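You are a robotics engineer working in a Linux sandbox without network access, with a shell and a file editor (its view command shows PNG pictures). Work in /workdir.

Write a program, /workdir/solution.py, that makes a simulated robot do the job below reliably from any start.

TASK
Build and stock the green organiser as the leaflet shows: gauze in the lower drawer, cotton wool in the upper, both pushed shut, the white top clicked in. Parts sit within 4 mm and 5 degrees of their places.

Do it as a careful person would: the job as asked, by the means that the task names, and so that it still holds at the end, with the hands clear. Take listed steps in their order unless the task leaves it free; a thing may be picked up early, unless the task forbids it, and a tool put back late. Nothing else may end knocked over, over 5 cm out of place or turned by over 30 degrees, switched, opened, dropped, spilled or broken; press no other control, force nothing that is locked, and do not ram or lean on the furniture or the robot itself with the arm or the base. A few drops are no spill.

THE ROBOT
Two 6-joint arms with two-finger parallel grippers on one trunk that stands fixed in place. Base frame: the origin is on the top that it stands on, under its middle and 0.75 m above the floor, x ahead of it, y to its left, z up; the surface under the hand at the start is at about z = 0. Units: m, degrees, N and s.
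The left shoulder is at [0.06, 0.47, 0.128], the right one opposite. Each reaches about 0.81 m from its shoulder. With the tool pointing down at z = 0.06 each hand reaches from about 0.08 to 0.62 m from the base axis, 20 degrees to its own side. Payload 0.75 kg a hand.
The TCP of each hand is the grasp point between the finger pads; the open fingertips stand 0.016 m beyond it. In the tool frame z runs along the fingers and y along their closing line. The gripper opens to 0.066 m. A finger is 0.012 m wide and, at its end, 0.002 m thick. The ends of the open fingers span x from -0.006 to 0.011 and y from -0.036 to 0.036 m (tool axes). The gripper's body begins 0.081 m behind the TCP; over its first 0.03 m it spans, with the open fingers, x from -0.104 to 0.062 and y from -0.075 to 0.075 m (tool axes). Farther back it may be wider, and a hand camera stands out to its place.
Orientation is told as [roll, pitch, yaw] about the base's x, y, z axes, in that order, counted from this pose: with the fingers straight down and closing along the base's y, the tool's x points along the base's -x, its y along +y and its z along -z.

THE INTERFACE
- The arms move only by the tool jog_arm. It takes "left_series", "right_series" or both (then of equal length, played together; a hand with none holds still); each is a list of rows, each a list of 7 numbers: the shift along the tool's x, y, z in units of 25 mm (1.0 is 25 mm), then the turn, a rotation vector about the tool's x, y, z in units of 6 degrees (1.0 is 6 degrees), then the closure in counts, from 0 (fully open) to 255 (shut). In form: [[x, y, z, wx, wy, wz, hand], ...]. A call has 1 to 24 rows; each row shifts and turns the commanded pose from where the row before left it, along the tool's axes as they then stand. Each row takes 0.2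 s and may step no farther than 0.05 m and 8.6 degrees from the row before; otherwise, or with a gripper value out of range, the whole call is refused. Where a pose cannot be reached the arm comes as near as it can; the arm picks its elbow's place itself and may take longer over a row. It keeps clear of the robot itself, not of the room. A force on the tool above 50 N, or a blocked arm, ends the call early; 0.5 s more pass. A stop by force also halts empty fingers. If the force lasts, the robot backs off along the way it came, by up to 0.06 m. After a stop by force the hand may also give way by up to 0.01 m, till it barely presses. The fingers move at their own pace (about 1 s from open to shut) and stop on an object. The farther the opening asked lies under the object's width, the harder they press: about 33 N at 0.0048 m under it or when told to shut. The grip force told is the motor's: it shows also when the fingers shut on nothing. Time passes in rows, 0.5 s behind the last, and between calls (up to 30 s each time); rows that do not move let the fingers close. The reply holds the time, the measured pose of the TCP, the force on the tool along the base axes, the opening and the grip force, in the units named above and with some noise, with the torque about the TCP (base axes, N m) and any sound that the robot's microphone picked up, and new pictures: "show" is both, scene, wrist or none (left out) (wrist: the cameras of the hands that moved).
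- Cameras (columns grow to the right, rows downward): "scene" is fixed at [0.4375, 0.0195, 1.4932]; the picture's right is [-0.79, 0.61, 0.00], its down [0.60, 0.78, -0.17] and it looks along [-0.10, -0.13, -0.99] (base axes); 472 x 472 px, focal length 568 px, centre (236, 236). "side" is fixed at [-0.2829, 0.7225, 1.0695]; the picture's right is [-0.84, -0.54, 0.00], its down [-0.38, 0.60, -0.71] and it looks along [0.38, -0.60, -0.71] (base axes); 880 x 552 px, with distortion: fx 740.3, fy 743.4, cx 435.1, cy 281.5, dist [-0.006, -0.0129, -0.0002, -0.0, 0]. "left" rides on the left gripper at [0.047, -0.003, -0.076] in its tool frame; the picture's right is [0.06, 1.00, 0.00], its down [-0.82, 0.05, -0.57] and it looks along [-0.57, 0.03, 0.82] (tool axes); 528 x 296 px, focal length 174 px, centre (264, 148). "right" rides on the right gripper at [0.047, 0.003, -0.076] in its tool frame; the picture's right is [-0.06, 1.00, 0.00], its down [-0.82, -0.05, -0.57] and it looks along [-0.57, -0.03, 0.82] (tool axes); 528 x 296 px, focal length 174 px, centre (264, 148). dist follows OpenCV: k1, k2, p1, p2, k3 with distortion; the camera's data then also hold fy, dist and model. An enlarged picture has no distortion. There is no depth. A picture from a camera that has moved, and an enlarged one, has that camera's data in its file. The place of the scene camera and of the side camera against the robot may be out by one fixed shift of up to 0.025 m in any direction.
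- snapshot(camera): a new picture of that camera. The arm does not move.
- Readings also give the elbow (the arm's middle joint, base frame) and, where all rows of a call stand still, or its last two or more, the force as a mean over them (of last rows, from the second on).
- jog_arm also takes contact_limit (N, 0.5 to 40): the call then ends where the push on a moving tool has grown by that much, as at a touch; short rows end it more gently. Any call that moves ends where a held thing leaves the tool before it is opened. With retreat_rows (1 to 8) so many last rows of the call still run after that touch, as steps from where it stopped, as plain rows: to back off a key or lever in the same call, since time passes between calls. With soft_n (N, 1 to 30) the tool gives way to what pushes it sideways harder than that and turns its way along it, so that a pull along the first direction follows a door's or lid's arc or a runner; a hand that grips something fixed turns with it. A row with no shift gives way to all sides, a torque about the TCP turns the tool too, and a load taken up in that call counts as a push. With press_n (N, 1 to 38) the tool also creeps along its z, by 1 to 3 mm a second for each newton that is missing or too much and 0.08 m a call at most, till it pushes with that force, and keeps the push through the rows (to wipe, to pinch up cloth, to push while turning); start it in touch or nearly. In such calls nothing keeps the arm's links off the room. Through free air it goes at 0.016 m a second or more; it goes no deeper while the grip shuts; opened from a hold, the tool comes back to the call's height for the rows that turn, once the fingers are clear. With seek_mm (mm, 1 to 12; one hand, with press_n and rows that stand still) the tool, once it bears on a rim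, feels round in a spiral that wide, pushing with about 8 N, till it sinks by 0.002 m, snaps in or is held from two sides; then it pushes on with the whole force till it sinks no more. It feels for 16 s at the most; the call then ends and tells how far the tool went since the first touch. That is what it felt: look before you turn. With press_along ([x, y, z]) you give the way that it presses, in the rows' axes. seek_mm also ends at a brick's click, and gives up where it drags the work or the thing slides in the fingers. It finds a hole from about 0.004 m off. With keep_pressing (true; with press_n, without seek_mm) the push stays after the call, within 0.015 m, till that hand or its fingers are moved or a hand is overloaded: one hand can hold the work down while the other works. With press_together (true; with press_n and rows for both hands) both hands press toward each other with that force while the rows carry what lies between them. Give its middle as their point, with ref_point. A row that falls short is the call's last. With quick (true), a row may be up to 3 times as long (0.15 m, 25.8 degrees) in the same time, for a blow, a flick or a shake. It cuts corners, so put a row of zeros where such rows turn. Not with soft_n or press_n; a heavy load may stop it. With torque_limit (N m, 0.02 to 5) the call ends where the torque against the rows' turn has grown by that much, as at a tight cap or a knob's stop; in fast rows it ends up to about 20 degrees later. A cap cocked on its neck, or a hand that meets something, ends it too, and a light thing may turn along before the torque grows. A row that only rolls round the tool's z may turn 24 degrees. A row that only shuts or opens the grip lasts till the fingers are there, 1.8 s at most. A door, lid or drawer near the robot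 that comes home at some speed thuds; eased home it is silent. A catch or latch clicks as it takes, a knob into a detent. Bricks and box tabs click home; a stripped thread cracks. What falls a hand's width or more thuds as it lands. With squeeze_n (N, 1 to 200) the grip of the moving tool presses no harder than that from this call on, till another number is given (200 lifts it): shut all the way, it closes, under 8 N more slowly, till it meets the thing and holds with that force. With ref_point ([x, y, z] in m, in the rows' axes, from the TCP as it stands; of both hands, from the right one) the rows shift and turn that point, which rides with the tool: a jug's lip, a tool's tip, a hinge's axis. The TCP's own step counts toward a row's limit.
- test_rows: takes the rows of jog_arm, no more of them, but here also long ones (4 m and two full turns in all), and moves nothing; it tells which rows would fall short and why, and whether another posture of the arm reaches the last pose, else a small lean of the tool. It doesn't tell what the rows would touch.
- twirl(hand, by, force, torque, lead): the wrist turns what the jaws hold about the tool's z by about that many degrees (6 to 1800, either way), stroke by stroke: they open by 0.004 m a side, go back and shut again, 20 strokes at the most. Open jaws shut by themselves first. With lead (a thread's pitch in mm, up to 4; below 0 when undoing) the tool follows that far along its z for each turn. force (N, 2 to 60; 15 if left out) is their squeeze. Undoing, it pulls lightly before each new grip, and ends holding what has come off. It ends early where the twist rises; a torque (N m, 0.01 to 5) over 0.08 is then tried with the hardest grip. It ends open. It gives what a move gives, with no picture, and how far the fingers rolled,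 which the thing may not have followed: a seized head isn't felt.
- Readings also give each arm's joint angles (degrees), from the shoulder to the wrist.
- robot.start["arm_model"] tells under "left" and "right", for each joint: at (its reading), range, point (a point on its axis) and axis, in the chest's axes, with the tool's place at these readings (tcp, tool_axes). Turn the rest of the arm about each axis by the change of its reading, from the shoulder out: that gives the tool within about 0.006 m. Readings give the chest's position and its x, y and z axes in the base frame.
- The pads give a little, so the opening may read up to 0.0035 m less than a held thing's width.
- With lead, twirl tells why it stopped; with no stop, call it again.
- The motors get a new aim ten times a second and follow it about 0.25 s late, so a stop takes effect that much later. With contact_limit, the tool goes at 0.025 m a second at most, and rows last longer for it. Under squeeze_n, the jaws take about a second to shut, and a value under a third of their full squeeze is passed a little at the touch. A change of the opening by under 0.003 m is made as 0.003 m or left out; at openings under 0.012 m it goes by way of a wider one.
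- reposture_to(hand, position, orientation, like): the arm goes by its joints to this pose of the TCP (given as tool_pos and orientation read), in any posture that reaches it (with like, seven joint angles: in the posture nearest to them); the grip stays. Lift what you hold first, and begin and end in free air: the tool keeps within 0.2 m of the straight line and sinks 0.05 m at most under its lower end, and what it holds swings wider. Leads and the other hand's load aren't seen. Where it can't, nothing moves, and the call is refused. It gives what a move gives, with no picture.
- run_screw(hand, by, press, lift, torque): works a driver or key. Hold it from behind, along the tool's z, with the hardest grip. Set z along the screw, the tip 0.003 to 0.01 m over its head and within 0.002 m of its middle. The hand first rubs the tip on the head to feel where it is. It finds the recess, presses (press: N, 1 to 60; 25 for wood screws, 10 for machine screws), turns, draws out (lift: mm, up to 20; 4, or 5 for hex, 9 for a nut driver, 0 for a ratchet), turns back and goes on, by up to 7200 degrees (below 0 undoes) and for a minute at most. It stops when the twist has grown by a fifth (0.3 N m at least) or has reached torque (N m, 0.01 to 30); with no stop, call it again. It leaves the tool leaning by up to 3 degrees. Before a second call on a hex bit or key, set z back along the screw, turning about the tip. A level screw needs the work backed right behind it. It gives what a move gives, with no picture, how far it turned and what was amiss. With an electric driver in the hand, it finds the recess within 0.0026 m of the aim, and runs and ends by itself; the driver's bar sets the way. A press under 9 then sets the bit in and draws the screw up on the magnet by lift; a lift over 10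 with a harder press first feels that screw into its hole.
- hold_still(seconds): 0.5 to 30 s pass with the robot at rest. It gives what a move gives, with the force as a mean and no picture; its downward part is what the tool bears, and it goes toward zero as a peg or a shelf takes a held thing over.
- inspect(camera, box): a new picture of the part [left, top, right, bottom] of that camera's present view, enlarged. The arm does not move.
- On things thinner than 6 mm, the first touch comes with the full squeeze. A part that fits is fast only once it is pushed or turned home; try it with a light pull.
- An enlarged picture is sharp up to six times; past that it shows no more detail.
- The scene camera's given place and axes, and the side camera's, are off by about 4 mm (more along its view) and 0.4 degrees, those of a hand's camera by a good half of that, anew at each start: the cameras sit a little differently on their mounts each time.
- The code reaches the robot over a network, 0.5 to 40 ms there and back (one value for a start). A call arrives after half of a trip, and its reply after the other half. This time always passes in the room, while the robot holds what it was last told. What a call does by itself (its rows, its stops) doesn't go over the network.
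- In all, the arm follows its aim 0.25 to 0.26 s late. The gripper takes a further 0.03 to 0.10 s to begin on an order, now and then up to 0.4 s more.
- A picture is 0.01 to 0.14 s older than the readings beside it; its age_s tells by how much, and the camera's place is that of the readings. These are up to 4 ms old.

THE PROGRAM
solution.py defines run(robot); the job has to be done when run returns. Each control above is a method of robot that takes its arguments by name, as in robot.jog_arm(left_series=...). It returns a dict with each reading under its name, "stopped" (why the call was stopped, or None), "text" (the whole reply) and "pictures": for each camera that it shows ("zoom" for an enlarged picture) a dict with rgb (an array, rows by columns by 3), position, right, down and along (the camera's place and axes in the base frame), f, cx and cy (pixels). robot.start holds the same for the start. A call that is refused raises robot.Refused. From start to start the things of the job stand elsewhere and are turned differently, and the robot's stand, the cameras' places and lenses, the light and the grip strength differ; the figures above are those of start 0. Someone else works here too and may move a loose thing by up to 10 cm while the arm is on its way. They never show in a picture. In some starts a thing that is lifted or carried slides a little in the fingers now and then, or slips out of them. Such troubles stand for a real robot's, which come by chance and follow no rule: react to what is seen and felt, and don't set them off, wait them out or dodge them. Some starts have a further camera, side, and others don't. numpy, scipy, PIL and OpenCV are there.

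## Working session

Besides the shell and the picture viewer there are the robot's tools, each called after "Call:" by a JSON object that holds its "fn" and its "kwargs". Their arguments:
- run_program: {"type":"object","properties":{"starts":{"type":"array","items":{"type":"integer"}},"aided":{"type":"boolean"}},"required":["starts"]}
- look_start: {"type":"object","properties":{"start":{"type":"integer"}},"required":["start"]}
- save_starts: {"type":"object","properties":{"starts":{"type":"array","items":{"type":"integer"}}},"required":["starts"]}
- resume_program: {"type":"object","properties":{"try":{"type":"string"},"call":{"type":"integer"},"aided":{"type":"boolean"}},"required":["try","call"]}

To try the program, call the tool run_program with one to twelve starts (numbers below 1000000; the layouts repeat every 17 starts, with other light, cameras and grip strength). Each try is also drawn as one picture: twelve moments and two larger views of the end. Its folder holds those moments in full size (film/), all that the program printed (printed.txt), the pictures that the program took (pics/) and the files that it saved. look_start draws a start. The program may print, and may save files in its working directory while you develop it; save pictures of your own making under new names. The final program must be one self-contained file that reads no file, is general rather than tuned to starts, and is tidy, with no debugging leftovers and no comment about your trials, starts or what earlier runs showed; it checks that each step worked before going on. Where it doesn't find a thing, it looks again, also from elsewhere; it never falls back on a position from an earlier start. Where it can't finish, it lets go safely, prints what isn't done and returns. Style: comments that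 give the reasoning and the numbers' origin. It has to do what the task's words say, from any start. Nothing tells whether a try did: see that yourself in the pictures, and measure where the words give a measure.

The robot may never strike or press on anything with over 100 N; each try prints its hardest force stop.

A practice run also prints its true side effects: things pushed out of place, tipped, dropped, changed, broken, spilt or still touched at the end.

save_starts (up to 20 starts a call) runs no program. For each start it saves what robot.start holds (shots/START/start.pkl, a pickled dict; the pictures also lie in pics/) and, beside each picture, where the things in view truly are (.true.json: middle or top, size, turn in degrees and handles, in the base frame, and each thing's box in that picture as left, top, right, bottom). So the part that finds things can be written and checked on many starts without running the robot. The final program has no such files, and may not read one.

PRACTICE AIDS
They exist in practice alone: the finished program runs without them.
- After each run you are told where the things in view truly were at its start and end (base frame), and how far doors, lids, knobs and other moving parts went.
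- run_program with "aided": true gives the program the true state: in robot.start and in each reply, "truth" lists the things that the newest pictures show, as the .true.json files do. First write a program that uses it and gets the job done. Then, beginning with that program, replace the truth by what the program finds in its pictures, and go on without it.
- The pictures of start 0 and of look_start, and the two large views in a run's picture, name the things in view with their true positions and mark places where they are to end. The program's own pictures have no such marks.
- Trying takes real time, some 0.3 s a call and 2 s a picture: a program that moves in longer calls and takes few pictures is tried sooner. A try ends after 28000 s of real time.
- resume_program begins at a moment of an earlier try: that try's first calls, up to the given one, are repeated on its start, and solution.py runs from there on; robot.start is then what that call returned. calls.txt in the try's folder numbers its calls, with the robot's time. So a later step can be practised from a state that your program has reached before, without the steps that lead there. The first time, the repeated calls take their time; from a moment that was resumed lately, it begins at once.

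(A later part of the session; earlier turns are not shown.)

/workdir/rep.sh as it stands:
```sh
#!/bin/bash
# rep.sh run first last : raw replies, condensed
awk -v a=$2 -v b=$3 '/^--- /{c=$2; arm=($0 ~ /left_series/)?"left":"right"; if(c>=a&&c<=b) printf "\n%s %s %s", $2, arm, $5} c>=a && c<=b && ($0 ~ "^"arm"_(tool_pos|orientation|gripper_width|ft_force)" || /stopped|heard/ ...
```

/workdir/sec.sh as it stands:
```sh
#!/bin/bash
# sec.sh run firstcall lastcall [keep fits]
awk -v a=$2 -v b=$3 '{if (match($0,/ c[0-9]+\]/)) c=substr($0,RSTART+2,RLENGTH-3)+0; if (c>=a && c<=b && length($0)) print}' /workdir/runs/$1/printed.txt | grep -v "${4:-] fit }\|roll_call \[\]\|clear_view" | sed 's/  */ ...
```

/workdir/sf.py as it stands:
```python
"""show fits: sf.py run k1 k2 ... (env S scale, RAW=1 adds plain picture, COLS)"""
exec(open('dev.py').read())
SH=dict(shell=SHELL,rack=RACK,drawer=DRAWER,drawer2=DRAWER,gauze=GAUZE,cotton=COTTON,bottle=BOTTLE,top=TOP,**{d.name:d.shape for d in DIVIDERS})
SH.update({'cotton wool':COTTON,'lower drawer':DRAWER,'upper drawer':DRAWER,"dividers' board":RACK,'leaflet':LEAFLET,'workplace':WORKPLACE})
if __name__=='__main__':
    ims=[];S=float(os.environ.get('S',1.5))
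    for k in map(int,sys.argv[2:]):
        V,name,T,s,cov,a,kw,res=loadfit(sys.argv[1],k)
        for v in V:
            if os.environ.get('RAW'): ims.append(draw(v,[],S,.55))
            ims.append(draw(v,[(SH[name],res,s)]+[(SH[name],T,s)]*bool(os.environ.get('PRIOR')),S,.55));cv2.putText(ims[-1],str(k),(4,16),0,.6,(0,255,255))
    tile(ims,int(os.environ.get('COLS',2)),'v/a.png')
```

View /workdir/runs/027_start167/film.png

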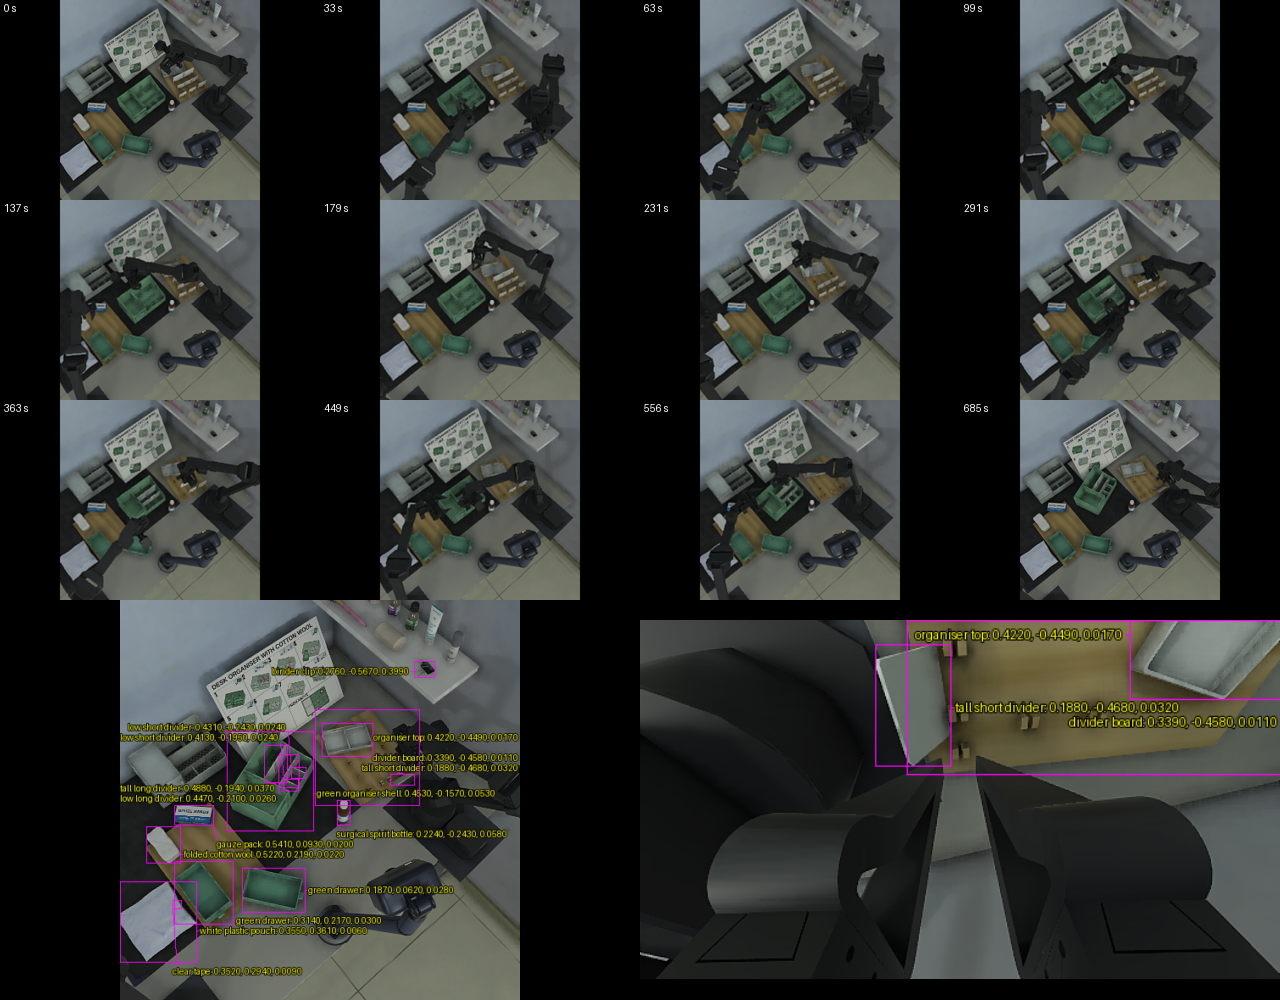

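```bash
cd /workdir && cat src/m_jobs.py
```

```text
# --------------------------------------------------------------------------------------
# Taking a thing and putting it in its place
# --------------------------------------------------------------------------------------

LIFT = shift(z=26 * MM)          # clears the boards and the rack's pegs
SHUT_TIPS = box((-6 * MM, 6 * MM), (-2.4 * MM, 2.4 * MM), (TIP,))
AWKWARD = 10                     # a plan that costs more strains the arm or the grip
FINGER_POINTS = box((-0.02, 0.02), (-0.02, 0.02), (0,))


def rate(arm, costs, tools, stages, enough=40):
    """Adds to each option's cost the strain and the tightness of its row of tool poses; infinite if it won't do.
    A stage is a slice of the rows, with the hand and the obstacles that it has to clear there.
    The options are tried in the order of their promise, till enough good ones are found."""
    rated = np.full(len(costs), np.inf)
    if not len(costs):
        return rated
    q = arm.chain.joints(np.array(tools))
    promise = costs + arm.strain(q).max(1)
    promise[np.abs(np.diff(q, axis=1)).max((1, 2)) > 60 * DEG] = np.inf
    order = np.argsort(promise)[:np.isfinite(promise).sum()]
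    for first in range(0, len(order), 30):
        if np.isfinite(rated).sum() < enough:
            batch = order[first:first + 30]
            rated[batch] = promise[batch]
            for part, hand, obstacles in stages:
                if len(batch):
                    room = arm.clearance(q[batch, part].reshape(-1, 6), hand, obstacles).reshape(len(batch), -1).min(1)
                    rated[batch] += np.where(room < 0.8 * MM, np.inf, 2 * (1 - room / FREE) ** 2)
                    batch = batch[np.isfinite(rated[batch])]
    return rated


def cheapest(options, limit=np.inf):
    """The rest of the option whose first item, its cost, is least."""
    cost, *rest = min(options, key=lambda option: option[0], default=[np.inf])
    if cost >= limit:
        raise Setback("no arm can get there")
    return rest


def let_go(arm):
    """Takes a held thing back to where it was picked up. With no way there, it is lowered onto what is under it."""
    thing, (lifted, gripped) = arm.hand.load, arm.hand.source
    try:
        arm.travel(arm.chain.joints(lifted))
    except Setback:
        gripped = shift(z=gripped[2, 3] - arm.tool[2, 3]) @ arm.tool
    down = arm.line(arm.tool, gripped, 2 * MM)
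    free = (arm.strain(down) < np.inf) & (arm.clearance(down, arm.hand, arm.bench.fixtures[1:] + arm.bench.things) > 0)
    if free[0]:
        arm.glide(arm.chain.tool(down[free.cumprod().sum() - 1]), speed=0.03)
    arm.back_out(arm.hand.opening + 14 * MM)
    thing.haunts = [thing.pose]
    arm.bench.lose(thing)


class Job:
    """Subclasses give the grasps and the ways. A way is a row of the thing's poses in the shell:
    in free air, hovering just before it enters, at the entrance, and on to where it is let go."""

    opening, release = 28 * MM, 16 * MM   # of the fingers, to take the thing and to let it go
    squeeze = 200                         # N; 200 is no limit
    thin = True                           # whether it is held by a thin wall
    stirred = True                        # whether it is stirred if it snags
    lean = 1                              # degrees by which it may stand askew before it is taken
    turns = HALF_TURNS                    # that leave the thing as it is
    slants = (30, 58)                     # of the watching camera, in degrees from straight down
    allowed = (0.6, 0.6, 1.5)             # mm along the shell's axes by which the thing may miss before it enters
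    play = ((3, 2), (9, 6))               # mm and degrees by which it settles when let go: as a rule, and at worst
    tolerance = (3.5, 3.5, 3.5)           # mm by which it may seem off when it is home; the cameras err by up to 3

    def __init__(self, bench, thing):
        self.bench, self.shell, self.thing = bench, bench.shell, thing
        self.arm = self.grasp = self.way = self.watch = self.shell_corners = None
        self.cramped = False              # whether the thing lies under the shelf or nearly so
        self.wary = thing.shape in LIKENESS   # of faint ends; those of a divider are too small to tell anything
        self.failed = []                  # grasps that have been tried in vain
        self.errands = 0                  # moves that have been made to prepare this job

    # ---- planning

    def pinches(self, edge, depth, yaw=0, cost=0.0, tilts=range(-60, 61, 10), leans=(0,)):
        """Costs and tool poses (thing's frame) with the fingertips `depth` beyond a point of its upper edge.
        A tilt keeps the pads flat on the thing; a lean does not."""
        return [(cost + (tilt / 50) ** 2 + (lean / 7) ** 2, self.thing.at(*edge) @ turn(EZ, yaw * DEG) @ turn(EX, lean * DEG)
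                 @ turn(EY, tilt * DEG) @ DOWN @ flip @ shift(z=depth - TIP)) for tilt in tilts for lean in leans for flip in HALF_TURNS]

    def settled(self, grasp):
        """A thin wall turns till it lies flat between the pads."""
        closing = grasp[:3, 1]
        return pose(grasp[:3, 3], rot(np.cross(closing, closing.round())) @ grasp[:3, :3]) if self.thin else grasp

    def leading_points(self):
        """The corners of what enters first (thing's frame)."""
        low, high = self.thing.solids.low, self.thing.solids.high
        return box((low[0], high[0]), (low[1], high[1]), (0, min(high[2], 25 * MM)))

    def taking(self, arm, grasp):
        tool = self.thing.pose @ grasp
        depth = self.shell.corners[:, 2].max() - self.thing.corners[:, 2].min() if self.bench.in_shell(self.thing) else 0
        # Under the shelf the elbow has no room to rise, so there the thing is lifted slantwise, the way the hand came.
        lift = shift(*tool[:2, 2] * BACK[2, 3] * self.cramped, max(LIFT[2, 3], depth + 10 * MM))
        return [arm.chain.eased(tool @ BACK), tool, arm.chain.eased(lift @ tool)]

    def putting(self, arm, grasp, way):
        above = shift(z=max(0, self.shell.solids.high[2] + 18 * MM - way[0][2, 3])) @ way[0]
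        tools = self.shell.pose @ np.array([above, *way]) @ grasp
        return [*map(arm.chain.eased, tools[:2]), *tools[2:], arm.chain.eased(tools[-1] @ BACK)]

    def misgiving(self, grasp):
        """What speaks against a grasp as the thing lies. The pads should close along a level line, or they would
        tip it; near the shelf, the hand should come from the open side; and what has failed may fail again."""
        tool = inverse(self.bench.workplace) @ self.thing.pose @ grasp
        return 10 * tool[2, 1] ** 2 + 4 * (0.8 + tool[1, 2]) * self.cramped + sum(4 * (grasp[:3, 2] @ other[:3, 2] > 0.9) for other in self.failed)

    def open_ways(self, obstacles):
        near = [body for body in self.bench.around_shell if body in obstacles]
        return [(cost, np.array(way) @ symmetry) for cost, way in self.ways()
                if not any(meet(body, self.thing.placed(self.shell.pose @ T)) for body in near for T in way) for symmetry in self.turns]

    def options(self, arm, grasps, ways, obstacles):
        pairs = [(cost + more, grasp, way) for cost, grasp in grasps if cost < np.inf for more, way in ways]
        costs = rate(arm, [pair[0] for pair in pairs], [self.putting(arm, self.settled(grasp), way) for _, grasp, way in pairs],
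                     [(slice(None), Hand(self.release), obstacles)], 80)
        return [(cost, arm, *pair[1:]) for cost, pair in zip(costs, pairs)]

    def plan(self, limit=np.inf, ignored=()):
        """Chooses the arm, the grasp and the way. Returns the bodies that they will fill."""
        bench, thing = self.bench, self.thing
        table, *obstacles = [body for body in bench.bodies(but=thing) if body not in ignored]
        ways = self.open_ways(obstacles)
        self.cramped = apply(inverse(bench.workplace), thing.centre)[1] < 60 * MM and thing.shape in HANDLING
        costs, grasps = zip(*[(cost + self.misgiving(grasp), grasp) for cost, grasp in self.grasps()])
        options = []
        for arm in bench.arms:
            rated = rate(arm, costs, [self.taking(arm, grasp) for grasp in grasps],
                         [(slice(2), Hand(self.opening), [table, thing, *bench.boards]),
                          (slice(3), Hand(self.opening), [body for body in obstacles if body not in bench.boards])], 150)
            options += self.options(arm, zip(rated, grasps), ways, [table, *obstacles])
        self.arm, self.grasp, self.way = cheapest(options, limit)
        postures = self.arm.chain.joints(np.array(self.taking(self.arm, self.grasp) + self.putting(self.arm, self.settled(self.grasp), self.way)))
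        return self.arm.bodies(postures, Hand(self.opening)) + [thing.placed(self.shell.pose @ T) for T in self.way]

    def try_plan(self, limit=np.inf, ignored=()):
        with suppress(Setback):
            return self.plan(limit, ignored)
        return []

    def prepare(self):
        """Plans, or returns an errand that has to come first: to move what is in the way,
        to bring the thing to where both arms reach it, or to shift the shell."""
        bench, thing = self.bench, self.thing
        if self.try_plan(AWKWARD):
            return None
        others = [other for other in bench.loose if other is not thing and other.shape in HANDLING]
        needed = self.try_plan(AWKWARD, others)
        errands = [SetAside(HANDLING[other.shape](bench, other), needed) for other in others if any(meet(other, body) for body in needed)]
        if not needed and thing.shape in HANDLING and self.open_ways(bench.fixtures + bench.boards):
            errands = [SetAside(self, [])]
        shifts = [ShiftShell(self, [] if needed else others), *(ShiftShell(errand, []) for errand in errands)]
        for errand in errands + shifts if self.errands < 3 else shifts[:1] + errands:
            if errand.try_plan():
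                self.errands += 1
                return errand
        self.plan()
        return None

    # ---- taking

    def sight(self, reach):
        thing = self.thing
        view = self.bench.look(self.arm, thing.corners, 15 * MM)
        leaning = swivelled(thing.pose, thing.centre, thing.pose[:3, 0], range(-2 * self.lean, 2 * self.lean + 1, 2))
        fit = locate(view, thing, doubt((4, 4, 2), (self.lean, 1, 2), about=thing.solids.middle), reach, leaning)
        # Shade may also hide its ends, so they raise a doubt only once.
        if fit.match < 0.35 or reach and self.wary and fit.weakest_match(thing.shape) < 0.52:
            self.wary = False
            self.bench.lose(thing)
            raise Setback(f"the {thing.name} is not where it was")
        thing.pose = fit.pose

    def take(self):
        arm, thing = self.arm, self.thing
        thing.haunts = [thing.pose]
        self.failed.append(self.grasp)
        above = [arm.chain.eased(thing.pose @ self.grasp @ shift(z=-back)) for back in (0.11, 0.085, 0.06, 0.035, 0)]
        above = arm.chain.joints(np.array(above))
        arm.other.give_way(arm.bodies(above, Hand(), 25 * MM))
        free = arm.is_free(above, arm.obstacles(), Hand()) & (arm.strain(above) < np.inf)
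        if free[:3].any():
            arm.travel(above[free.argmax()])
            arm.set_opening(FULL_OPENING)
        else:
            arm.set_opening(self.opening)
            arm.travel(above[3])
        self.sight(30)
        arm.set_opening(self.opening)
        arm.glide(self.taking(arm, self.grasp)[0], speed=0.1)
        self.sight(0)
        before, goal, lifted = self.taking(arm, self.grasp)
        arm.steer(before, FINGER_POINTS, goal[:3, :3] / (3 * MM, 1.5 * MM, 5 * MM))
        with arm.venture():
            arm.glide(goal)
            arm.steer(goal, FINGER_POINTS, goal[:3, :3] / (2 * MM, 1 * MM, 1.5 * MM))
            arm.set_opening(0, squeeze_n=self.squeeze)
            if not (EMPTY < arm.hand.opening < 4.5 * MM if self.thin else arm.hand.opening > 14 * MM):
                arm.set_opening(self.opening)
                raise Setback(f"the fingers did not shut on the {thing.name} alone")
        # The pads centre and square the thing; what the hand missed by in their plane stays.
        miss = numbers(inverse(goal) @ arm.tool) * (1, 0, 1, 0, 1, 0)
        arm.hand.load, arm.hand.grip = thing, inverse(self.settled(self.grasp) @ small(miss))
        arm.hand.source = [lifted @ inverse(goal) @ arm.tool, arm.tool]
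        arm.glide(arm.hand.source[0], speed=0.04)
        self.failed.pop()

    # ---- putting

    def tool_for(self, place):
        return self.shell.pose @ place @ inverse(self.arm.hand.grip)

    def misses(self, place, points=None):
        """By how much points of the thing (else the leading ones) miss a place, along the shell's axes."""
        points = self.leading_points() if points is None else points
        return apply(inverse(self.shell.pose) @ self.thing.pose, points) - apply(place, points)

    @property
    def gauge(self):
        return self.shell.pose[:3, :3] / self.allowed / MM

    def measure(self, shell_only=False):
        self.watch.measure(shell_only)
        if np.abs(self.shell.corners - self.shell_corners).max() > 18 * MM:
            raise Setback("the shell has moved")

    def bring_over(self):
        """Chooses the way anew for the grip as it is, and takes the thing to above it. Returns the way's postures."""
        arm, obstacles = self.arm, self.bench.bodies(but=self.thing)
        actual, planned = inverse(arm.hand.grip), self.settled(self.grasp)
        # The plan has some room to spare, so it still holds for a grip that is close to the planned one.
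        close = all(np.less(gap(actual, planned), (5 * MM, 5 * DEG)))
        try:
            _, grasp, self.way = cheapest(self.options(arm, [(0, actual), (AWKWARD, planned)][:1 + close], self.open_ways(obstacles), obstacles))
        except Setback:
            self.failed.append(self.grasp)
            let_go(arm)
            raise
        postures = arm.chain.joints(np.array(self.putting(arm, grasp, self.way)))
        arm.other.give_way(arm.bodies(postures, arm.hand, 15 * MM))
        arm.travel(postures[0])
        return postures

    def carry(self):
        postures = self.bring_over()
        self.shell_corners, self.thing.haunts = self.shell.corners, [self.shell.pose @ self.home]
        self.watch = Watch(self, self.shell.pose @ self.way[2], [postures[3], *postures], self.leading_points(), self.gauge)
        if sweep(*postures[:2]) > 10 * MM:
            self.measure(shell_only=True)
            self.arm.glide(self.arm.chain.eased(self.tool_for(self.way[0])), speed=0.1)
        self.measure()

    def steer_to(self, place, slack=1):
        self.arm.steer(self.tool_for(place), apply(self.arm.hand.grip, self.leading_points()), self.gauge / slack)

    def hover(self, place):
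        """Brings the thing to a place in free air, as the cameras see it."""
        for slack in (3, 1, 1):
            if np.abs(self.misses(place)).max() > 3 * MM:
                self.steer_to(place, slack)
                self.measure()
        self.steer_to(place)

    def advance(self, places):
        """Goes through the poses and tells whether the thing has got that far."""
        onward = unit(places[-1][:3, 3] - self.way[1][:3, 3]).round()
        stirs = [shift(2 * MM * math.cos(k * math.pi / 2), 2 * MM * math.sin(k * math.pi / 2)) @ places[-1] for k in range(7)]
        for path in (places, [*stirs, places[-1]])[:1 + self.stirred]:
            self.arm.glide(*map(self.tool_for, path), speed=0.02, in_air=False)
            self.measure()
            misses = self.misses(places[-1])
            if (np.abs(misses - np.outer((misses @ onward).clip(0), onward)) < np.maximum(self.tolerance, 3.5) * MM).all():
                return True
        return False

    def enter(self, *steps):
        for _ in range(4):
            self.hover(self.way[1])
            before = self.arm.tool
            with self.arm.venture():
                if all(self.advance(places) for places in steps):
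                    return
            self.arm.glide(before, speed=0.03, in_air=False)
            self.measure()
        raise Setback(f"the {self.thing.name} does not go in")

    def leave(self, place):
        self.arm.glide(self.tool_for(place), speed=0.04, in_air=False)
        self.arm.back_out(self.release)

    def reach_for(self, point, stroke, lean):
        """Brings shut fingertips before a point (mm) of the thing, to push it by a stroke (shell's frame).
        The fingers had best point along `lean`. Returns the tool's pose at the touch."""
        bench, thing, axes = self.bench, self.thing, self.shell.pose[:3, :3]
        along, options = unit(axes @ stroke), []

        def tools(hand):
            touch = pose((thing.pose @ thing.at(*point))[:3, 3]) @ hand
            return [LIFT @ pose(-15 * MM * along) @ touch, pose(-8 * MM * along) @ touch, touch, pose(axes @ stroke) @ touch]

        costs, hands = [], []
        for tilt, bearing, spin in itertools.product(range(4, 61, 8), range(0, 360, 20), range(0, 360, 45)):
            hand = turn(EZ, bearing * DEG) @ turn(EX, tilt * DEG) @ DOWN @ turn(EZ, spin * DEG)
            tips, aslant = apply(hand, SHUT_TIPS), math.acos(hand[:3, 2] @ unit(axes @ lean))
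            if aslant < 45 * DEG and hand[:3, 2] @ along > 0.4:
                costs.append((aslant / (35 * DEG)) ** 2)
                hands.append(pose(-tips[tips @ along > (tips @ along).max() - 1 * MM].mean(0)) @ hand)
        stages = [(slice(4), Hand(0), bench.bodies(but=thing)), (slice(2), Hand(0), [thing])]
        for arm in bench.arms:
            options += zip(rate(arm, costs, [tools(hand) for hand in hands], stages), itertools.repeat(arm), hands)
        self.arm, hand = arm, _ = cheapest(options)
        postures = arm.chain.joints(np.array(tools(hand)))
        arm.other.give_way(arm.bodies(postures, Hand(0), 10 * MM))
        arm.set_opening(0, squeeze_n=200)
        if arm.hand.opening > EMPTY:
            arm.back_out(self.release)
            raise Setback("something was still between the fingers")
        arm.travel(postures[0])
        self.shell_corners = self.shell.corners
        self.watch = Watch(self, self.shell.pose @ self.home, [postures[2], *postures], thing.solids.bounds, np.eye(3))
        self.measure()
        _, before, touch, _ = tools(hand)
        arm.glide(before)
        arm.steer(before, [TIP * EZ], np.eye(3) / (2 * MM))
        return touch

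    # ---- the whole

    def offset(self):
        """How far the thing's corners lie from home at most, along each of the shell's axes (mm)."""
        return min((np.abs(self.misses(self.home @ T, self.thing.solids.bounds)).max(0) for T in self.turns), key=norm) / MM

    def is_home(self):
        return (self.offset() < self.tolerance).all()

    def needs_push(self):
        return False

    def do(self):
        bench, in_doubt, setbacks = self.bench, True, []
        for _ in range(20):
            try:
                if in_doubt:
                    roll_call(bench)
                in_doubt = False
                if self.thing in bench.lost or self.shell in bench.lost:
                    break
                if bench.holds(self.thing):
                    self.put()
                elif self.is_home():
                    return
                elif self.needs_push():
                    self.push()
                elif errand := self.prepare():
                    errand.do()
                else:
                    self.take()
            except Setback as setback:
                print(f"{self.thing.name}: {setback}")
                in_doubt = True
                setbacks.append(str(setback))
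                if setbacks.count(str(setback)) > 3:
                    break
        raise Setback(f"the {self.thing.name} could not be {'found' if self.thing in bench.lost else 'put in its place'}")
```

```bash
cd /workdir && cat src/i_watch.py && sed -n 1,95p src/n_parts.py
```

```text
# --------------------------------------------------------------------------------------
# Looking closely
# --------------------------------------------------------------------------------------

def vantage(arm, things, points, gauge, slants, screens, reserved=()):
    """Brings an arm's camera to where the things' edges tell most about the places of the points."""
    lens, obstacles = arm.bench.lenses[arm.name], arm.bench.bodies() + list(reserved)
    postures = [arm.joints]
    for distances, angles in (((0.19, 0.3), slants), ((0.22, 0.42), slants), ((0.2, 0.42), (10, 70))):
        if len(postures) < 30:
            more = arm.viewpoints(points.mean(0), distances, angles, 1500)[:250]
            postures += list(more[arm.is_free(more, obstacles, Hand())][:50])

    def cost(q):
        tool = arm.chain.tool(q)
        view = lens.but(camera=tool @ arm.mount, screens=[*screens, *things, Body(fingers(66), tool, 3 * MM)])
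        variance = 0.0
        for thing in things:
            seen = view.without(thing).edges(thing.shape, thing.pose, thing.scale)
            weight, motion = edge_motion(view, thing.shape, thing.pose, thing.scale, *seen)
            covariance = inverse((motion.T * weight) @ motion * 4 + inverse(doubt(5, 3, 0.003)))[:6, :6]
            for point in points:
                rates = gauge.T @ adjoint(pose(-point) @ thing.pose)[:3]
                variance += np.trace(rates @ covariance @ rates.T)
        return math.log(variance) / 2 + 0.3 * arm.strain(q) + 0.4 * math.sqrt(sweep(q, arm.joints))

    postures = sorted(postures, key=cost)[:10]
    if not reserved:
        arm.other.give_way(arm.bodies(postures[0], Hand(), 10 * MM))
    arm.travel_to_any(postures, reserved)
    arm.set_opening(FULL_OPENING)


def tell_ends(arm, view, drawer):
    """A drawer's ends differ only by the knob, which may hide behind the far one. In doubt, that end is looked at."""
    for tries_left in (2, 1, 0):
        other, best = sorted((locate(view, drawer.placed(drawer.pose @ T), doubt(1, 0.5)) for T in HALF_TURNS), key=lambda fit: fit.evidence)
        drawer.pose = best.pose
        if best.evidence > other.evidence + 10 or not tries_left:
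            return
        before_knob = (drawer.pose @ drawer.at(0, -250, 150))[:3, 3]
        postures = arm.viewpoints(drawer.centre, (0.2, 0.34), (10, 60), 1500)
        with suppress(Setback):
            arm.travel_to_any(sorted(postures, key=lambda q: norm((arm.chain.tool(q) @ arm.mount)[:3, 3] - before_knob)))
        view = arm.bench.look(arm, drawer.corners, 25 * MM)
        drawer.pose = locate(view, drawer, doubt(3, 1), 30).pose


def examine(bench, thing, T):
    """Tells whether a lost thing is at about that pose, and if so notes it exactly, tilt included."""
    shell, guess = bench.shell, thing.placed(T)
    arm, inside = bench.free_arm(guess.centre), bench.in_shell(guess) and shell in bench.things
    try:
        vantage(arm, [guess], guess.corners, np.eye(3), (15, 45), bench.things + bench.fixtures)
    except Setback:
        return False
    view = bench.look(arm, guess.corners, 25 * MM)
    if inside:
        relative = inverse(shell.pose) @ T
        bench.move_shell(locate(view, shell, doubt(3, 0.6), 30).pose)
        guess.pose = shell.pose @ relative
    covariance = doubt((10, 10, 5), (0.3, 0.3, 6) if thing is shell else (5, 5, 6), about=thing.solids.middle)
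    either_way = thing.shape is DRAWER and not inside
    guesses = [guess.placed(guess.pose @ turned) for turned in HALF_TURNS[:1 + either_way]]
    fit = max((locate(view, guess, covariance, 50, guess.yawed(6, 6), (0.96, 1, 1.04)) for guess in guesses), key=lambda fit: fit.evidence)
    if inside:   # there few of its edges show, so the expected pose gets the benefit of the doubt
        near = locate(view, guess, doubt(2, 1, about=thing.solids.middle))
        fit = fit if fit.beats(near) or near.match < 0.4 else near
    guess.pose, in_full_view = fit.pose, thing.shape in LIKENESS and not inside
    if fit.match < 0.4 or fit.support < 25 or in_full_view and fit.weakest_match(thing.shape) < 0.47:
        return False
    if either_way:
        tell_ends(arm, view, guess)
    if thing is shell:
        bench.move_shell(guess.pose)
    thing.pose = guess.pose
    bench.lost.remove(thing)
    bench.things.append(thing)
    return True


class Watch:
    """Measures a thing against the shell while an arm puts it in. The other arm's camera sees both from
    the side. Poses are kept as the working arm has them; what the two arms differ by is found as well."""

    def __init__(self, job, place, postures, points, gauge):
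        """The view is chosen for the thing at `place` and the arm in the first of its postures."""
        arm, thing = job.arm, job.thing
        self.bench, self.arm, self.thing, self.play = job.bench, arm, thing, job.play
        self.site, self.error = pose(apply(place, points).mean(0)), np.eye(4)
        self.faint = False        # whether few of the thing's edges are expected to show
        vantage(arm.other, [thing.placed(place), self.bench.shell], apply(place, points), gauge, job.slants,
                self.bench.bodies(but=thing) + arm.bodies(postures[0]), arm.bodies([arm.joints, *postures], arm.hand, 15 * MM))

    def doubts(self, body):
        """How far off a body is as a rule, how far if it has been pushed or has slid, and variants for that case."""
        arm = self.arm
        if body is self.bench.shell:
            return doubt((3, 3, 2), (0.4, 0.4, 1.2))[:6, :6], doubt((20, 20, 0), (0, 0, 5))[:6, :6], body.yawed(9, 3)
        if body is not arm.hand.load:
            usual, jump = (doubt(*spread, about=body.solids.middle)[:6, :6] for spread in self.play)
            return usual, jump, body.yawed(10, 5)
        carry = adjoint(inverse(arm.hand.grip))   # between the pads it can slide and swivel, but hardly anything else
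        usual, jump = (carry @ doubt(*spread)[:6, :6] @ carry.T for spread in (((3, 1, 3), (2, 3, 1.5)), ((10, 0, 10), (2, 15, 0))))
        return usual, jump, swivelled(body.pose, arm.tool[:3, 3], arm.tool[:3, 1], range(-25, 26, 5))

    def attempt(self, body, views, spread, *search):
        """Returns a body's fit, the steps that it calls for (of the shell, the thing and the error) and their covariance."""
        rates = np.vstack([np.eye(7, 6) @ np.hstack([
            adjoint(inverse(body.pose) @ self.bench.shell.pose) * (body not in self.bench.loose), np.eye(6) * (body is self.thing),
            -adjoint(inverse(body.pose) @ self.site) * by_other_arm]) for by_other_arm in (1, 0)])
        # The models' sizes are good to 0.2 mm, but the outline of glass is vague.
        growth = 0.02 if body.shape is BOTTLE else 0.2 * MM / norm(body.solids.high - body.solids.low)
        expected = rates @ spread @ rates.T + np.kron(np.eye(2), doubt(0.2, 0.1, growth, body.solids.middle))
        fit, part = triangulate(views, body, expected, *search)
        gain = spread @ rates[part].T @ inverse(expected[part, part])
        return fit, (gain @ fit.drift).reshape(3, 6), spread - gain @ (expected[part, part] - fit.covariance) @ gain.T

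    def is_credible(self, body, fit):
        if body is self.bench.shell:   # it is large and shows plenty of edges
            return fit.evidence > 45 and fit.weakest_match(SHELL) > 0.5
        return fit.is_sound or self.faint and fit.evidence > 5

    def measure(self, shell_only=False):
        bench, arm, thing, shell = self.bench, self.arm, self.thing, self.bench.shell
        spread = block_diag(self.doubts(shell)[0], self.doubts(thing)[0], doubt(3, 0.8)[:6, :6])
        for body in [shell] if shell_only else [shell, thing]:
            views = [bench.look(eye, body.corners, 25 * MM) for eye in (arm.other, arm)]
            views[0].camera = self.error @ views[0].camera
            _, jump, variants = self.doubts(body)
            wider = spread + block_diag(jump * (body is shell), jump * (body is thing), 0 * jump)
            fit, steps, spread = self.attempt(body, views, spread)
            if fit.match < 0.7 and fit.evidence < 200:
                far = self.attempt(body, views, wider, 60, variants, (0.95, 1, 1.05))
                if far[0].is_sound and far[0].beats(fit):
                    fit, steps, spread = far
            if not self.is_credible(body, fit):
                bench.lose(body)
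                raise Setback(f"the {body.name} is not where it should be")
            bench.move_shell(shell.pose @ small(steps[0]))
            thing.pose = thing.pose @ small(steps[1])
            self.error = self.site @ small(steps[2]) @ inverse(self.site) @ self.error
        if arm.hand.load and not shell_only:
            arm.hand.grip = inverse(arm.tool) @ thing.pose


# --------------------------------------------------------------------------------------
# How each kind of part is handled
# --------------------------------------------------------------------------------------

class DividerJob(Job):
    lean = 3                              # it sits loosely between the pegs
    play = (((0.8, 2, 3), (2, 1, 1)), ((0, 6, 9), (6, 1, 4)))   # lengthwise the walls leave it no room

    def __init__(self, bench, thing, divider):
        super().__init__(bench, thing)
        self.divider = divider
        self.home = self.place(FLOOR)
        # Beside its grooves, it would stand over 5 mm off.
        self.allowed, self.tolerance = ((0.6, 1.2, 1.2), (6, 3.5, 3.5)) if divider.grooves else ((1.2, 0.5, 1.2), (3.5, 6, 3.5))

    def grasps(self):
        # The fingers are some 22 mm wide where they cross the edge, and must keep off the grooves.
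        spots = {0: (-8, 0, 8), 1: (-34, -22, 22, 34), 2: (-46, 0, 46)}[len(self.divider.grooves)]
        return [grasp for x in spots for depth, cost in ((20 * MM, 0), (14 * MM, 0.4))
                for grasp in self.pinches((x, 0, self.divider.height), depth, 0, cost + abs(x) / 80, range(-48, 49, 6), (-8, -4, 0, 4, 8))]

    def place(self, z, toward_wall=0.0):
        x, y, yaw = self.divider.seat
        return self.shell.at(*((x, y) + np.array(self.divider.wall) * toward_wall), z) @ turn(EZ, yaw * DEG)

    def ways(self):
        edge, place = self.divider.edge, self.place
        return [(0, [place(RIM + 18 if any(self.divider.wall) else edge + 30, -8), place(edge + 4, -2.5), place(edge + 2.5, 1),
                     place(edge - 7, 0.8), place(self.divider.mouth - 10), place(FLOOR)])]

    def put(self):
        self.carry()
        way = self.way
        self.enter(*([way[2:4], way[4:5]] if self.divider.grooves else [way[2:5]]))
        self.leave(way[5])
        self.measure()


class DrawerJob(Job):
    opening, release = 32 * MM, 22 * MM
    stirred = False                       # it would only push the shell away
    turns = (np.eye(4),)
    slants = (45, 72)
    allowed = (0.6, 1.5, 0.8)
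    play = (((0.6, 3, 0.7), (1, 0.3, 0.5)), ((0, 25, 0), 0))   # in its slot it can only slide
    tolerance = (6, 3, 6)

    def __init__(self, bench, thing, sill=FLOOR):
        super().__init__(bench, thing)
        self.sill = sill
        self.home = self.place(2 * DRAWER_Y, 0)

    def grasps(self):
        return [grasp for side in (-1, 1) for y in (-50, -35, -20, -5)
                for grasp in self.pinches((side * (DRAWER_X - 0.95), y, DRAWER_Z), 24 * MM, 90, abs(y) / 100, leans=(-12, -6, 0, 6, 12))]

    def leading_points(self):
        return box((-DRAWER_X, DRAWER_X), (DRAWER_Y - 30, DRAWER_Y), (0, DRAWER_Z)) * MM * self.thing.scale

    def place(self, depth, rise):
        """The drawer with its back end `depth` inside the shell."""
        return self.shell.at(BAY_X, -76 - DRAWER_Y + depth, self.sill + rise)

    def ways(self):
        # The slot is only 3 to 4 mm higher than the drawer. Coming in on a downward slope, it slips
        # in even if it first meets the slot's lintel. The upper one stays up only with its middle well in.
        entry = [self.place(-14, 26), self.place(-3.5, 3.9), self.place(7, 0.2), self.place(11, -1)]
        return [((100 - depth) / 200, entry + [self.place(y, 0) for y in np.linspace(25, depth, 5)])
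                for depth in ((50, 70, 90) if self.sill == FLOOR else (90, 100))]

    def put(self):
        self.carry()
        self.enter(self.way[2:4], self.way[5:6])
        self.leave(self.way[-1])
        self.measure()

    def needs_push(self):
        """Is its back end in the slot?"""
        return (np.abs(self.misses(self.home).mean(0)) < np.array([12, 2 * DRAWER_Y - 10, 12]) * MM * self.thing.scale).all()

    def push(self):
        def rest():
            return -self.misses(self.home)[:, 1].mean()

        touch = self.reach_for((0, -DRAWER_Y - 12, 21), EY * max(rest(), MM), EY - EZ)
        along = self.shell.pose[:3, 1]
        # The arm is soft and the shell light: 4 mm more press it shut and shift the shell by next to nothing.
        shut = pose(along * (rest() + 4 * MM)) @ touch
        self.arm.glide(shut, speed=0.03, in_air=False)
        self.thing.pose, self.watch.faint = self.shell.pose @ self.home, True   # flush and green on green
        self.arm.glide(pose(-20 * MM * along) @ shut, LIFT @ pose(-30 * MM * along) @ shut, in_air=False)
        self.measure()
```

```bash
cd /workdir && W=210 ./sec.sh 027_start167 318 352 xx | grep -v '^$' | head -70
```

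```text
[765s c321] take ('width', 0.0017, 33.4) 23.6s
[790s c326] __init__ [-147.9 32.66 217.93]
[791s c328] fit 110 shell: 0-14 match 0.66 sup 372 ev 431 d [-0.74 -0.85 -1.77 0.17 -0.29 0.01]
[793s c330] fit 111 tall short divider: 0-14 match 0.76 sup 59 ev 102 d [-0.49 -0.55 2.65 0.22 0. -0.12]
[793s c330] measure [54.3 59.66 104.39 -2.48 -2.96 89.67] ERR [-0.36 -0.1 -0.08] yaw 0.7 tilt 4 z [0.11, 0.174] shell [0.38, -0.141, 0.053] -92.0
[810s c340] fit 112 shell: 0-7 match 0.19 sup 107 ev -59 d [0.29 0.52 -1.46 1.1 0.51 -0.87]
[817s c340] fit 113 shell*: 0-14 match 0.60 sup 347 ev 373 d [7.91 21.95 -0.06 -0.02 0.1 7.47]
[823s c342] fit 114 tall short divider: 7-14 match 0.58 sup 30 ev 13 d [4.29 -1.87 -0.08 -1.62 -0.83 -1.06]
[824s c342] fit 115 tall short divider*: 7-14 match 0.74 sup 24 ev 13 d [16.97 -1.85 3.43 -1.55 -12.84 -0.89]
[824s c342] measure [42.76 23.16 67.2 -0.92 -2.43 81.53] ERR [-0.29 -11.25 -10.35] yaw -1.4 tilt 43 z [0.071, 0.155] shell [0.402, -0.15, 0.053] -85.0 16.9s
tall short divider: the shell has moved
[838s c347] __init__ [-154.22 33.99 217.93]
[842s c349] fit 116 shell: 0-14 match 0.65 sup 383 ev 491 d [-0.28 -0.45 -1.24 -0.05 -0.36 -0.02]
[846s c351] fit 117 tall short divider: 7-14 match 0.55 sup 31 ev 14 d [-2.08 -0.73 -0.54 -0.61 1.29 -0.15]
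[847s c351] fit 118 tall short divider*: 7-14 match 0.59 sup 34 ev 17 d [-1.3 -0.6 1.99 -0.45 2.35 -0.32]
[847s c351] measure [41.57 38.31 112.58 -1.7 0.7 89.97] ERR [1.75 -12.22 -10.38] yaw -0.0 tilt 42 z [0.119, 0.203] shell [0.402, -0.15, 0.053] -85.0
```

```bash
cd /workdir && ./rep.sh 027_start167 328 342 | cut -c1-260 | head -80; cat dev_tail.py | head -150
```

```text
331 right 5)] | [0.4485, -0.2023, 0.1667] | [1.2, -10.4, -7.7] | [7.5, 2.9, 29.3] | 0.0021
332 right 5)] | [0.4277, -0.2009, 0.1203] | [-2.4, -3.9, -6.2] | [0.5, 0.4, 3.1] | 0.0017
333 right 4)] | [0.4279, -0.1958, 0.1227] | [-1.5, -3.6, -6.8] | [2.4, 0.8, -6.3] | 0.0017
334 right 3)] | [0.4268, -0.1962, 0.1239] | [-1.1, -3.7, -6.9] | [11.0, 8.5, -2.0] | 0.0017
335 right 3)] | [0.427, -0.193, 0.13] | [-0.3, -3.6, -6.7] | [2.5, 1.8, -6.4] | 0.0017
336 right 3)] | [0.4243, -0.193, 0.1321] | [0.2, -4.1, -7.3] | [11.5, 9.9, 0.6] | 0.0017
337 right 2)] | [0.4252, -0.192, 0.136] | [0.8, -4.6, -6.9] | [10.8, 8.2, 0.0] | 0.0017
338 right 2)] | [0.4251, -0.1924, 0.1377] | [0.9, -4.8, -6.9] | [8.8, 8.8, -1.7] | 0.0017



# ======================= development only =======================
import os, pickle, time, traceback
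np.set_printoptions(precision=2, suppress=True, linewidth=200)
U6 = np.array([1e3, 1e3, 1e3, 1 / DEG, 1 / DEG, 1 / DEG])
START = int(os.getcwd().split('start')[-1]) if 'start' in os.getcwd() else 0
T0 = time.time(); COUNT = [0, 0]; BENCH = []
def say(*a):
    print(f'[{time.time()-T0:4.0f}s c{COUNT[0]}]', *a, flush=True)
def true_things(word, s=None):
    return [t for t in TRUTH[(START if s is None else s) % 17]['things'] if word in t['name']]
def true_shell(s=None):
    t = true_things('shell', s)[0]
    return level(*t['centre'][:2], t['foot_top_z'][0], t['yaw'] * DEG), t['size'][0] / .24
def overlay(name, view, items, S=1.5):
    im = (255 * (np.clip(view.rgb[:, :, ::-1], 0, 255) / 255) ** .7).astype('u1'); im = cv2.resize(im, None, fx=S, fy=S, interpolation=cv2.INTER_CUBIC)
    for k, (thing, T) in enumerate(items):
        for p in view.without(thing).edges(thing.shape, T, thing.scale)[1]:
            cv2.circle(im, tuple(np.round(((p + .5) * S - .5) * 8).astype(int)), 5, [(0, 0, 255), (255, 0, 255), (0, 200, 255)][k % 3], -1, cv2.LINE_AA, 3)
    cv2.imwrite(name + '.jpg', im, [1, 85])
def packed(view):
    return view.but(rgb=cv2.imencode('.png', view.rgb.astype('u1'))[1], smooth=None,
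                    screens=[(getattr(b, 'name', ''), b.solids.corner_sets, b.pose, b.berth) for b in view.screens]).__dict__
_locate = locate
def locate(view, thing, covariance, *a, **k):
    t = time.time(); fit = _locate(view, thing, covariance, *a, **k); COUNT[1] += 1
    say(f'fit {COUNT[1]:03d} {thing.name}{"*" if a and a[0] else ""}: match {fit.match:.2f} sup {fit.support:.0f} ev {fit.evidence:.0f} d', numbers(inverse(thing.pose) @ fit.pose) * U6, 'sd', np.sqrt(np.diag(fit.covariance))[:6] * U6, f'{time.time()-t:.1f}s')
    pickle.dump(([packed(view.without(thing))], thing.name, thing.pose, thing.scale, covariance, a, k, fit.pose), open(f'f{COUNT[1]:03d}.pkl', 'wb'))
    return fit
_triangulate = triangulate
def triangulate(views, thing, covariance, *a):
    global locate
    t = time.time(); l, locate = locate, _locate
    try: fit, part = _triangulate(views, thing, covariance, *a)
    finally: locate = l
    COUNT[1] += 1
    say(f'fit {COUNT[1]:03d} {thing.name}{"*" if a else ""}: {part.start or 0}-{part.stop} match {fit.match:.2f} sup {fit.support:.0f} ev {fit.evidence:.0f} d', fit.drift[:6] * U6, 'sd', np.sqrt(np.diag(fit.covariance))[:6] * U6, f'{time.time()-t:.1f}s')
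    pickle.dump(([packed(v.without(thing)) for v in views], thing.name, thing.pose, thing.scale, covariance, a, {}, fit.pose), open(f'f{COUNT[1]:03d}.pkl', 'wb'))
    return fit, part
LATEST = {}
class Counting:
    def __init__(s, robot): s.robot = robot; s.start = robot.start; s.Refused = robot.Refused; s.log = open('replies.txt', 'w')
    def __getattr__(s, n):
        def f(**k):
            r = getattr(s.robot, n)(**k); COUNT[0] += 1
            if n != 'inspect':
                s.last = r; s.log.write(f'--- {COUNT[0]} {n} {[(a, b if "series" not in a else len(b)) for a, b in k.items()]}\n{r["text"]}\n'); s.log.flush()
            if r.get('stopped'): say('STOPPED', r['stopped'])
            for name in {t['name'] for t in r.get('truth') or []}: LATEST[name] = [dict(t, call=COUNT[0]) for t in r['truth'] if t['name'] == name]
            for line in r['text'].split('\n'):
                if any(w in line.lower() for w in ('sound', 'hear', 'click', 'thud')): say('SOUND', line, [(a, b) for a, b in r.items() if 'hear' in a or 'sound' in a])
            return r
        return f
WORDS = {SHELL: 'shell', DRAWER: 'green drawer', GAUZE: 'gauze', COTTON: 'folded', BOTTLE: 'spirit', TOP: 'organiser top', **{d.shape: d.name.replace('left', 'low').replace('right', 'low') for d in DIVIDERS}}
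def true_in_shell(bench, thing):
    """centre and yaw in the shell: believed minus true"""
    c = [t for n, ts in LATEST.items() if WORDS[thing.shape] in n for t in ts if t['call'] > COUNT[0] - 2]; s = LATEST.get('green organiser shell')
    if not c or not s: return ''
    t = min(c, key=lambda t: norm(t['centre'] - thing.centre)); s = s[0]; W = level(*s['centre'][:2], s['foot_top_z'][0], s['yaw'] * DEG)
    rel = inverse(bench.shell.pose) @ thing.pose
    return f"ERR {(apply(rel, thing.solids.middle) - apply(inverse(W), t['centre'])) * 1e3} yaw {wrap(yaw_of(rel) / DEG - t['yaw'] + s['yaw'], 90):.1f} tilt {t['tilt']} z {t['foot_top_z']} shell {s['centre']} {s['yaw']}"
MOVES = []
_follow = Arm.follow
def follow(self, postures, *a, **k):
    q0, d0 = self.joints, self.droop.copy()
    try: return _follow(self, postures, *a, **k)
    finally: MOVES.append(dict(call=COUNT[0], arm=self.name, q0=q0, path=np.array(postures), q1=self.joints, aim=self.chain.joints(self.command) + self.offsets, droop=d0, offsets=self.offsets.copy(), force=self.bench.robot.last[self.name + '_ft_force']))
Arm.follow = follow
def truth_room(bench, berth):
    R, L = map(np.array, (TRUTH[START % 17]['room'], TRUTH[START % 17]['leaflet'])); bench.furnish(R, Thing('leaflet', LEAFLET, L, 1., berth))
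def true_pose(t, shape, sc):
    T = level(*t['centre'], t['yaw'] * DEG)
    if t['tilt'] > 60: T = level(*t['centre'], -80 * DEG) @ turn(EY, math.pi / 2)
    return T @ pose(-shape.middle * sc)
def truth_things(bench):
    W, sc = true_shell(); bench.shell.resize(W, sc); bench.table = W[2, 3]; bench.things = [bench.shell]; bench.shell_origin = W; truth_room(bench, .005)
    for a in bench.arms: a.berth = 0.
    out = {}
    for name, word, k, shape in (('drawer', 'green drawer', 0, DRAWER), ('drawer2', 'green drawer', 1, DRAWER), ('gauze', 'gauze', 0, GAUZE), ('cotton', 'folded', 0, COTTON), ('bottle', 'spirit', 0, BOTTLE), ('top', 'organiser top', 0, TOP)):
        out[name] = Thing(name, shape, true_pose(true_things(word)[k], shape, sc), sc)
    t = true_things('low long')[0]
    rack = Thing('rack', RACK, level(*t['centre'][:2], W[2, 3], t['yaw'] * DEG) @ shift(y=59 * MM * sc), sc)
    bench.things += [rack, *out.values()]; bench.unseen = []
    bench.lenses['scene'].camera = pickle.load(open('/workdir/cams.pkl', 'rb'))[START]
    out.update({t.name: t for t in unpack(bench, rack)})
    return out
def truth_jobs(bench):
    T = truth_things(bench); D = sorted([T['drawer'], T['drawer2']], key=lambda t: norm(t.centre - apply(bench.shell.pose, (-.07, -.16, 0))))
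    return [DividerJob(bench, T[d.name], d) for d in DIVIDERS] + [DrawerJob(bench, D[0]), StockJob(bench, T['gauze']), DrawerJob(bench, D[1], RAIL), StockJob(bench, T['cotton'], RAIL), BottleJob(bench, T['bottle']), TopJob(bench, T['top'])]
def _after(name, show):
    f = globals()[name]
    def g(*a, **k):
        t = time.time(); r = f(*a, **k); say(name, show(r, *a), f'{time.time()-t:.1f}s'); return r
    globals()[name] = g
def start_error(thing):
    c = true_things(WORDS.get(thing.shape, '?'))
    return (min((thing.centre - t['centre'] for t in c), key=norm) * 1e3).round() if c else ''
_after('adjust', lambda r, b, S: r.round(1).tolist())
_after('clear_view', lambda r, b: [a.tool[:3, 3] for a in b.arms])
_after('get_bearings', lambda r, b: f"shell err {numbers(inverse(true_shell()[0]) @ b.shell.pose) * U6} {b.shell.scale:.3f}/{true_shell()[1]:.3f} room {(numbers(inverse(np.array(TRUTH[START % 17]['room'])) @ b.fixtures[-1].pose) * U6)[[0, 1, 5]]} {[(a.offsets / DEG).round(1) for a in b.arms]}")
_after('examine', lambda r, b, thing, T: f'{thing.name} {r} at {thing.placed(T).centre * 100} err {start_error(thing) if r else ""}')
_after('roll_call', lambda r, b, *a: [t.name for t in b.lost])
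_after('unpack', lambda r, b, rack: [np.ptp(x.solids.corners, axis=0) for x in b.boards])
def _wrap(cls, name, show):
    f = getattr(cls, name)
    def g(self, *a, **k):
        t = time.time(); r = f(self, *a, **k); say(name, show(self, r), f'{time.time()-t:.1f}s'); return r
    setattr(cls, name, g)
_wrap(Job, 'plan', lambda s, r: f'{type(s).__name__} {s.thing.name} {s.arm.name} cost {COST} at {s.grasp[:3, 3] * 1e3} z {s.grasp[:3, 2]} x {s.grasp[:3, 0]} end {s.way[-1][:3, 3] * 1e3 / s.thing.scale}')
_wrap(Job, 'take', lambda s, r: ('width', s.bench.robot.last[s.arm.name + '_gripper_width'], s.bench.robot.last[s.arm.name + '_grip_force']))
_wrap(Watch, 'measure', lambda s, r: f"{numbers(inverse(s.bench.shell.pose) @ s.thing.pose) * U6 / np.repeat([s.thing.scale, 1], 3)} cam {numbers(inverse(s.site) @ s.error @ s.site) * U6} {true_in_shell(s.bench, s.thing)}")
_wrap(Job, 'do', lambda s, r: f'DONE {type(s).__name__} {s.thing.name} {s.offset() if hasattr(s, "home") else ""}')
_wrap(Job, 'reach_for', lambda s, r: f'{s.arm.name} cost {COST} z {r[:3, 2]} width {s.bench.robot.last[s.arm.name + "_gripper_width"]}')
_wrap(Watch, '__init__', lambda s, r: apply(inverse(s.bench.shell.pose), (s.arm.other.tool @ s.arm.other.mount)[:3, 3]) * 1e3)
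_run = run
def main(robot): _run(robot)
def run(robot):
    try: main(Counting(robot))
    except Exception as e: say('CRASH', repr(e)[:300], [(x.name, x.lineno) for x in traceback.extract_tb(e.__traceback__)[-12:]])
    pickle.dump(MOVES, open('moves.pkl', 'wb')); say('end'); print('\n' * 3000)
_rate = rate
def rate(arm, costs, tools, stages, *a):
    r = _rate(arm, costs, tools, stages, *a)
    if len(r) and os.environ.get('WHY'):
        q = arm.chain.joints(np.array(tools)); st = arm.strain(q); total = costs + st.max(1)
        say('rate:', arm.name, 'reach per pose', np.isfinite(st).sum(0), 'all', np.isfinite(total).sum(), 'of', len(total), 'good', np.isfinite(r).sum(), 'best', r.min())
        for i in np.argsort(total)[:np.isfinite(total).sum()][::max(1, np.isfinite(total).sum() // 4)] if r.min() == np.inf else [r.argmin()]:
            out = []
            for part, hand, obstacles in stages:
                c = [arm.clearance(q[i, part], hand, [b]) for b in obstacles]; k = int(np.argmin([x.min() for x in c])); b = obstacles[k]
                out.append((getattr(b, 'name', 'fix%d' % (arm.bench.fixtures.index(b) if b in arm.bench.fixtures else -1)), (c[k] * 1e3).round().tolist()))
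            say('   z', tools[i][1][:3, 2], out)
    return r
_cheapest = cheapest
def cheapest(options, *a):
    options = list(options); COST[:] = [round(float(min([o[0] for o in options], default=np.inf)), 2)]; return _cheapest(options, *a)
COST = []

SHAPES = dict(shell=SHELL, rack=RACK, drawer=DRAWER, gauze=GAUZE, cotton=COTTON, bottle=BOTTLE, top=TOP, **{d.name: d.shape for d in DIVIDERS})
def save_state(bench):
    key = {v: k for k, v in SHAPES.items()}
    pickle.dump(dict(start=START, table=bench.table, room=bench.fixtures[-1].pose, leaflet=bench.fixtures[2].pose, berth=bench.fixtures[-1].berth, boards=[(b.solids.corner_sets, b.pose, b.berth) for b in bench.boards],
        things=[(t.name, key[t.shape], t.pose, t.scale, t.berth, 0) for t in bench.things], scene=bench.lenses['scene'].camera,
        arms=[dict(offsets=a.offsets, mount=a.mount, read_tool=a.read_tool, command=a.command, droop=a.droop, closure=a.closure, berth=a.berth,
                   hand=(a.hand.opening, a.hand.load and bench.things.index(a.hand.load), a.hand.grip)) for a in bench.arms]), open(f's{COUNT[0]:03d}.pkl', 'wb'))
def load_state(bench, f):
    s = pickle.load(open(f, 'rb')); bench.table = s['table']; bench.furnish(s['room'], Thing('leaflet', LEAFLET, s['leaflet'], 1., s['berth'])); bench.unseen = []; bench.lenses['scene'].camera = s['scene']
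    bench.boards = [Body(Solids(c), T, b) for c, T, b in s['boards']]
    bench.things = [Thing(n, SHAPES[k], T, sc, b) for n, k, T, sc, b, _ in s['things']]; bench.shell = next(t for t in bench.things if t.shape is SHELL); bench.shell_origin = bench.shell.pose
```

```bash
cd /workdir && python3 sf.py 027_start167 111 115 118 && echo ok
```

```text
ok
```

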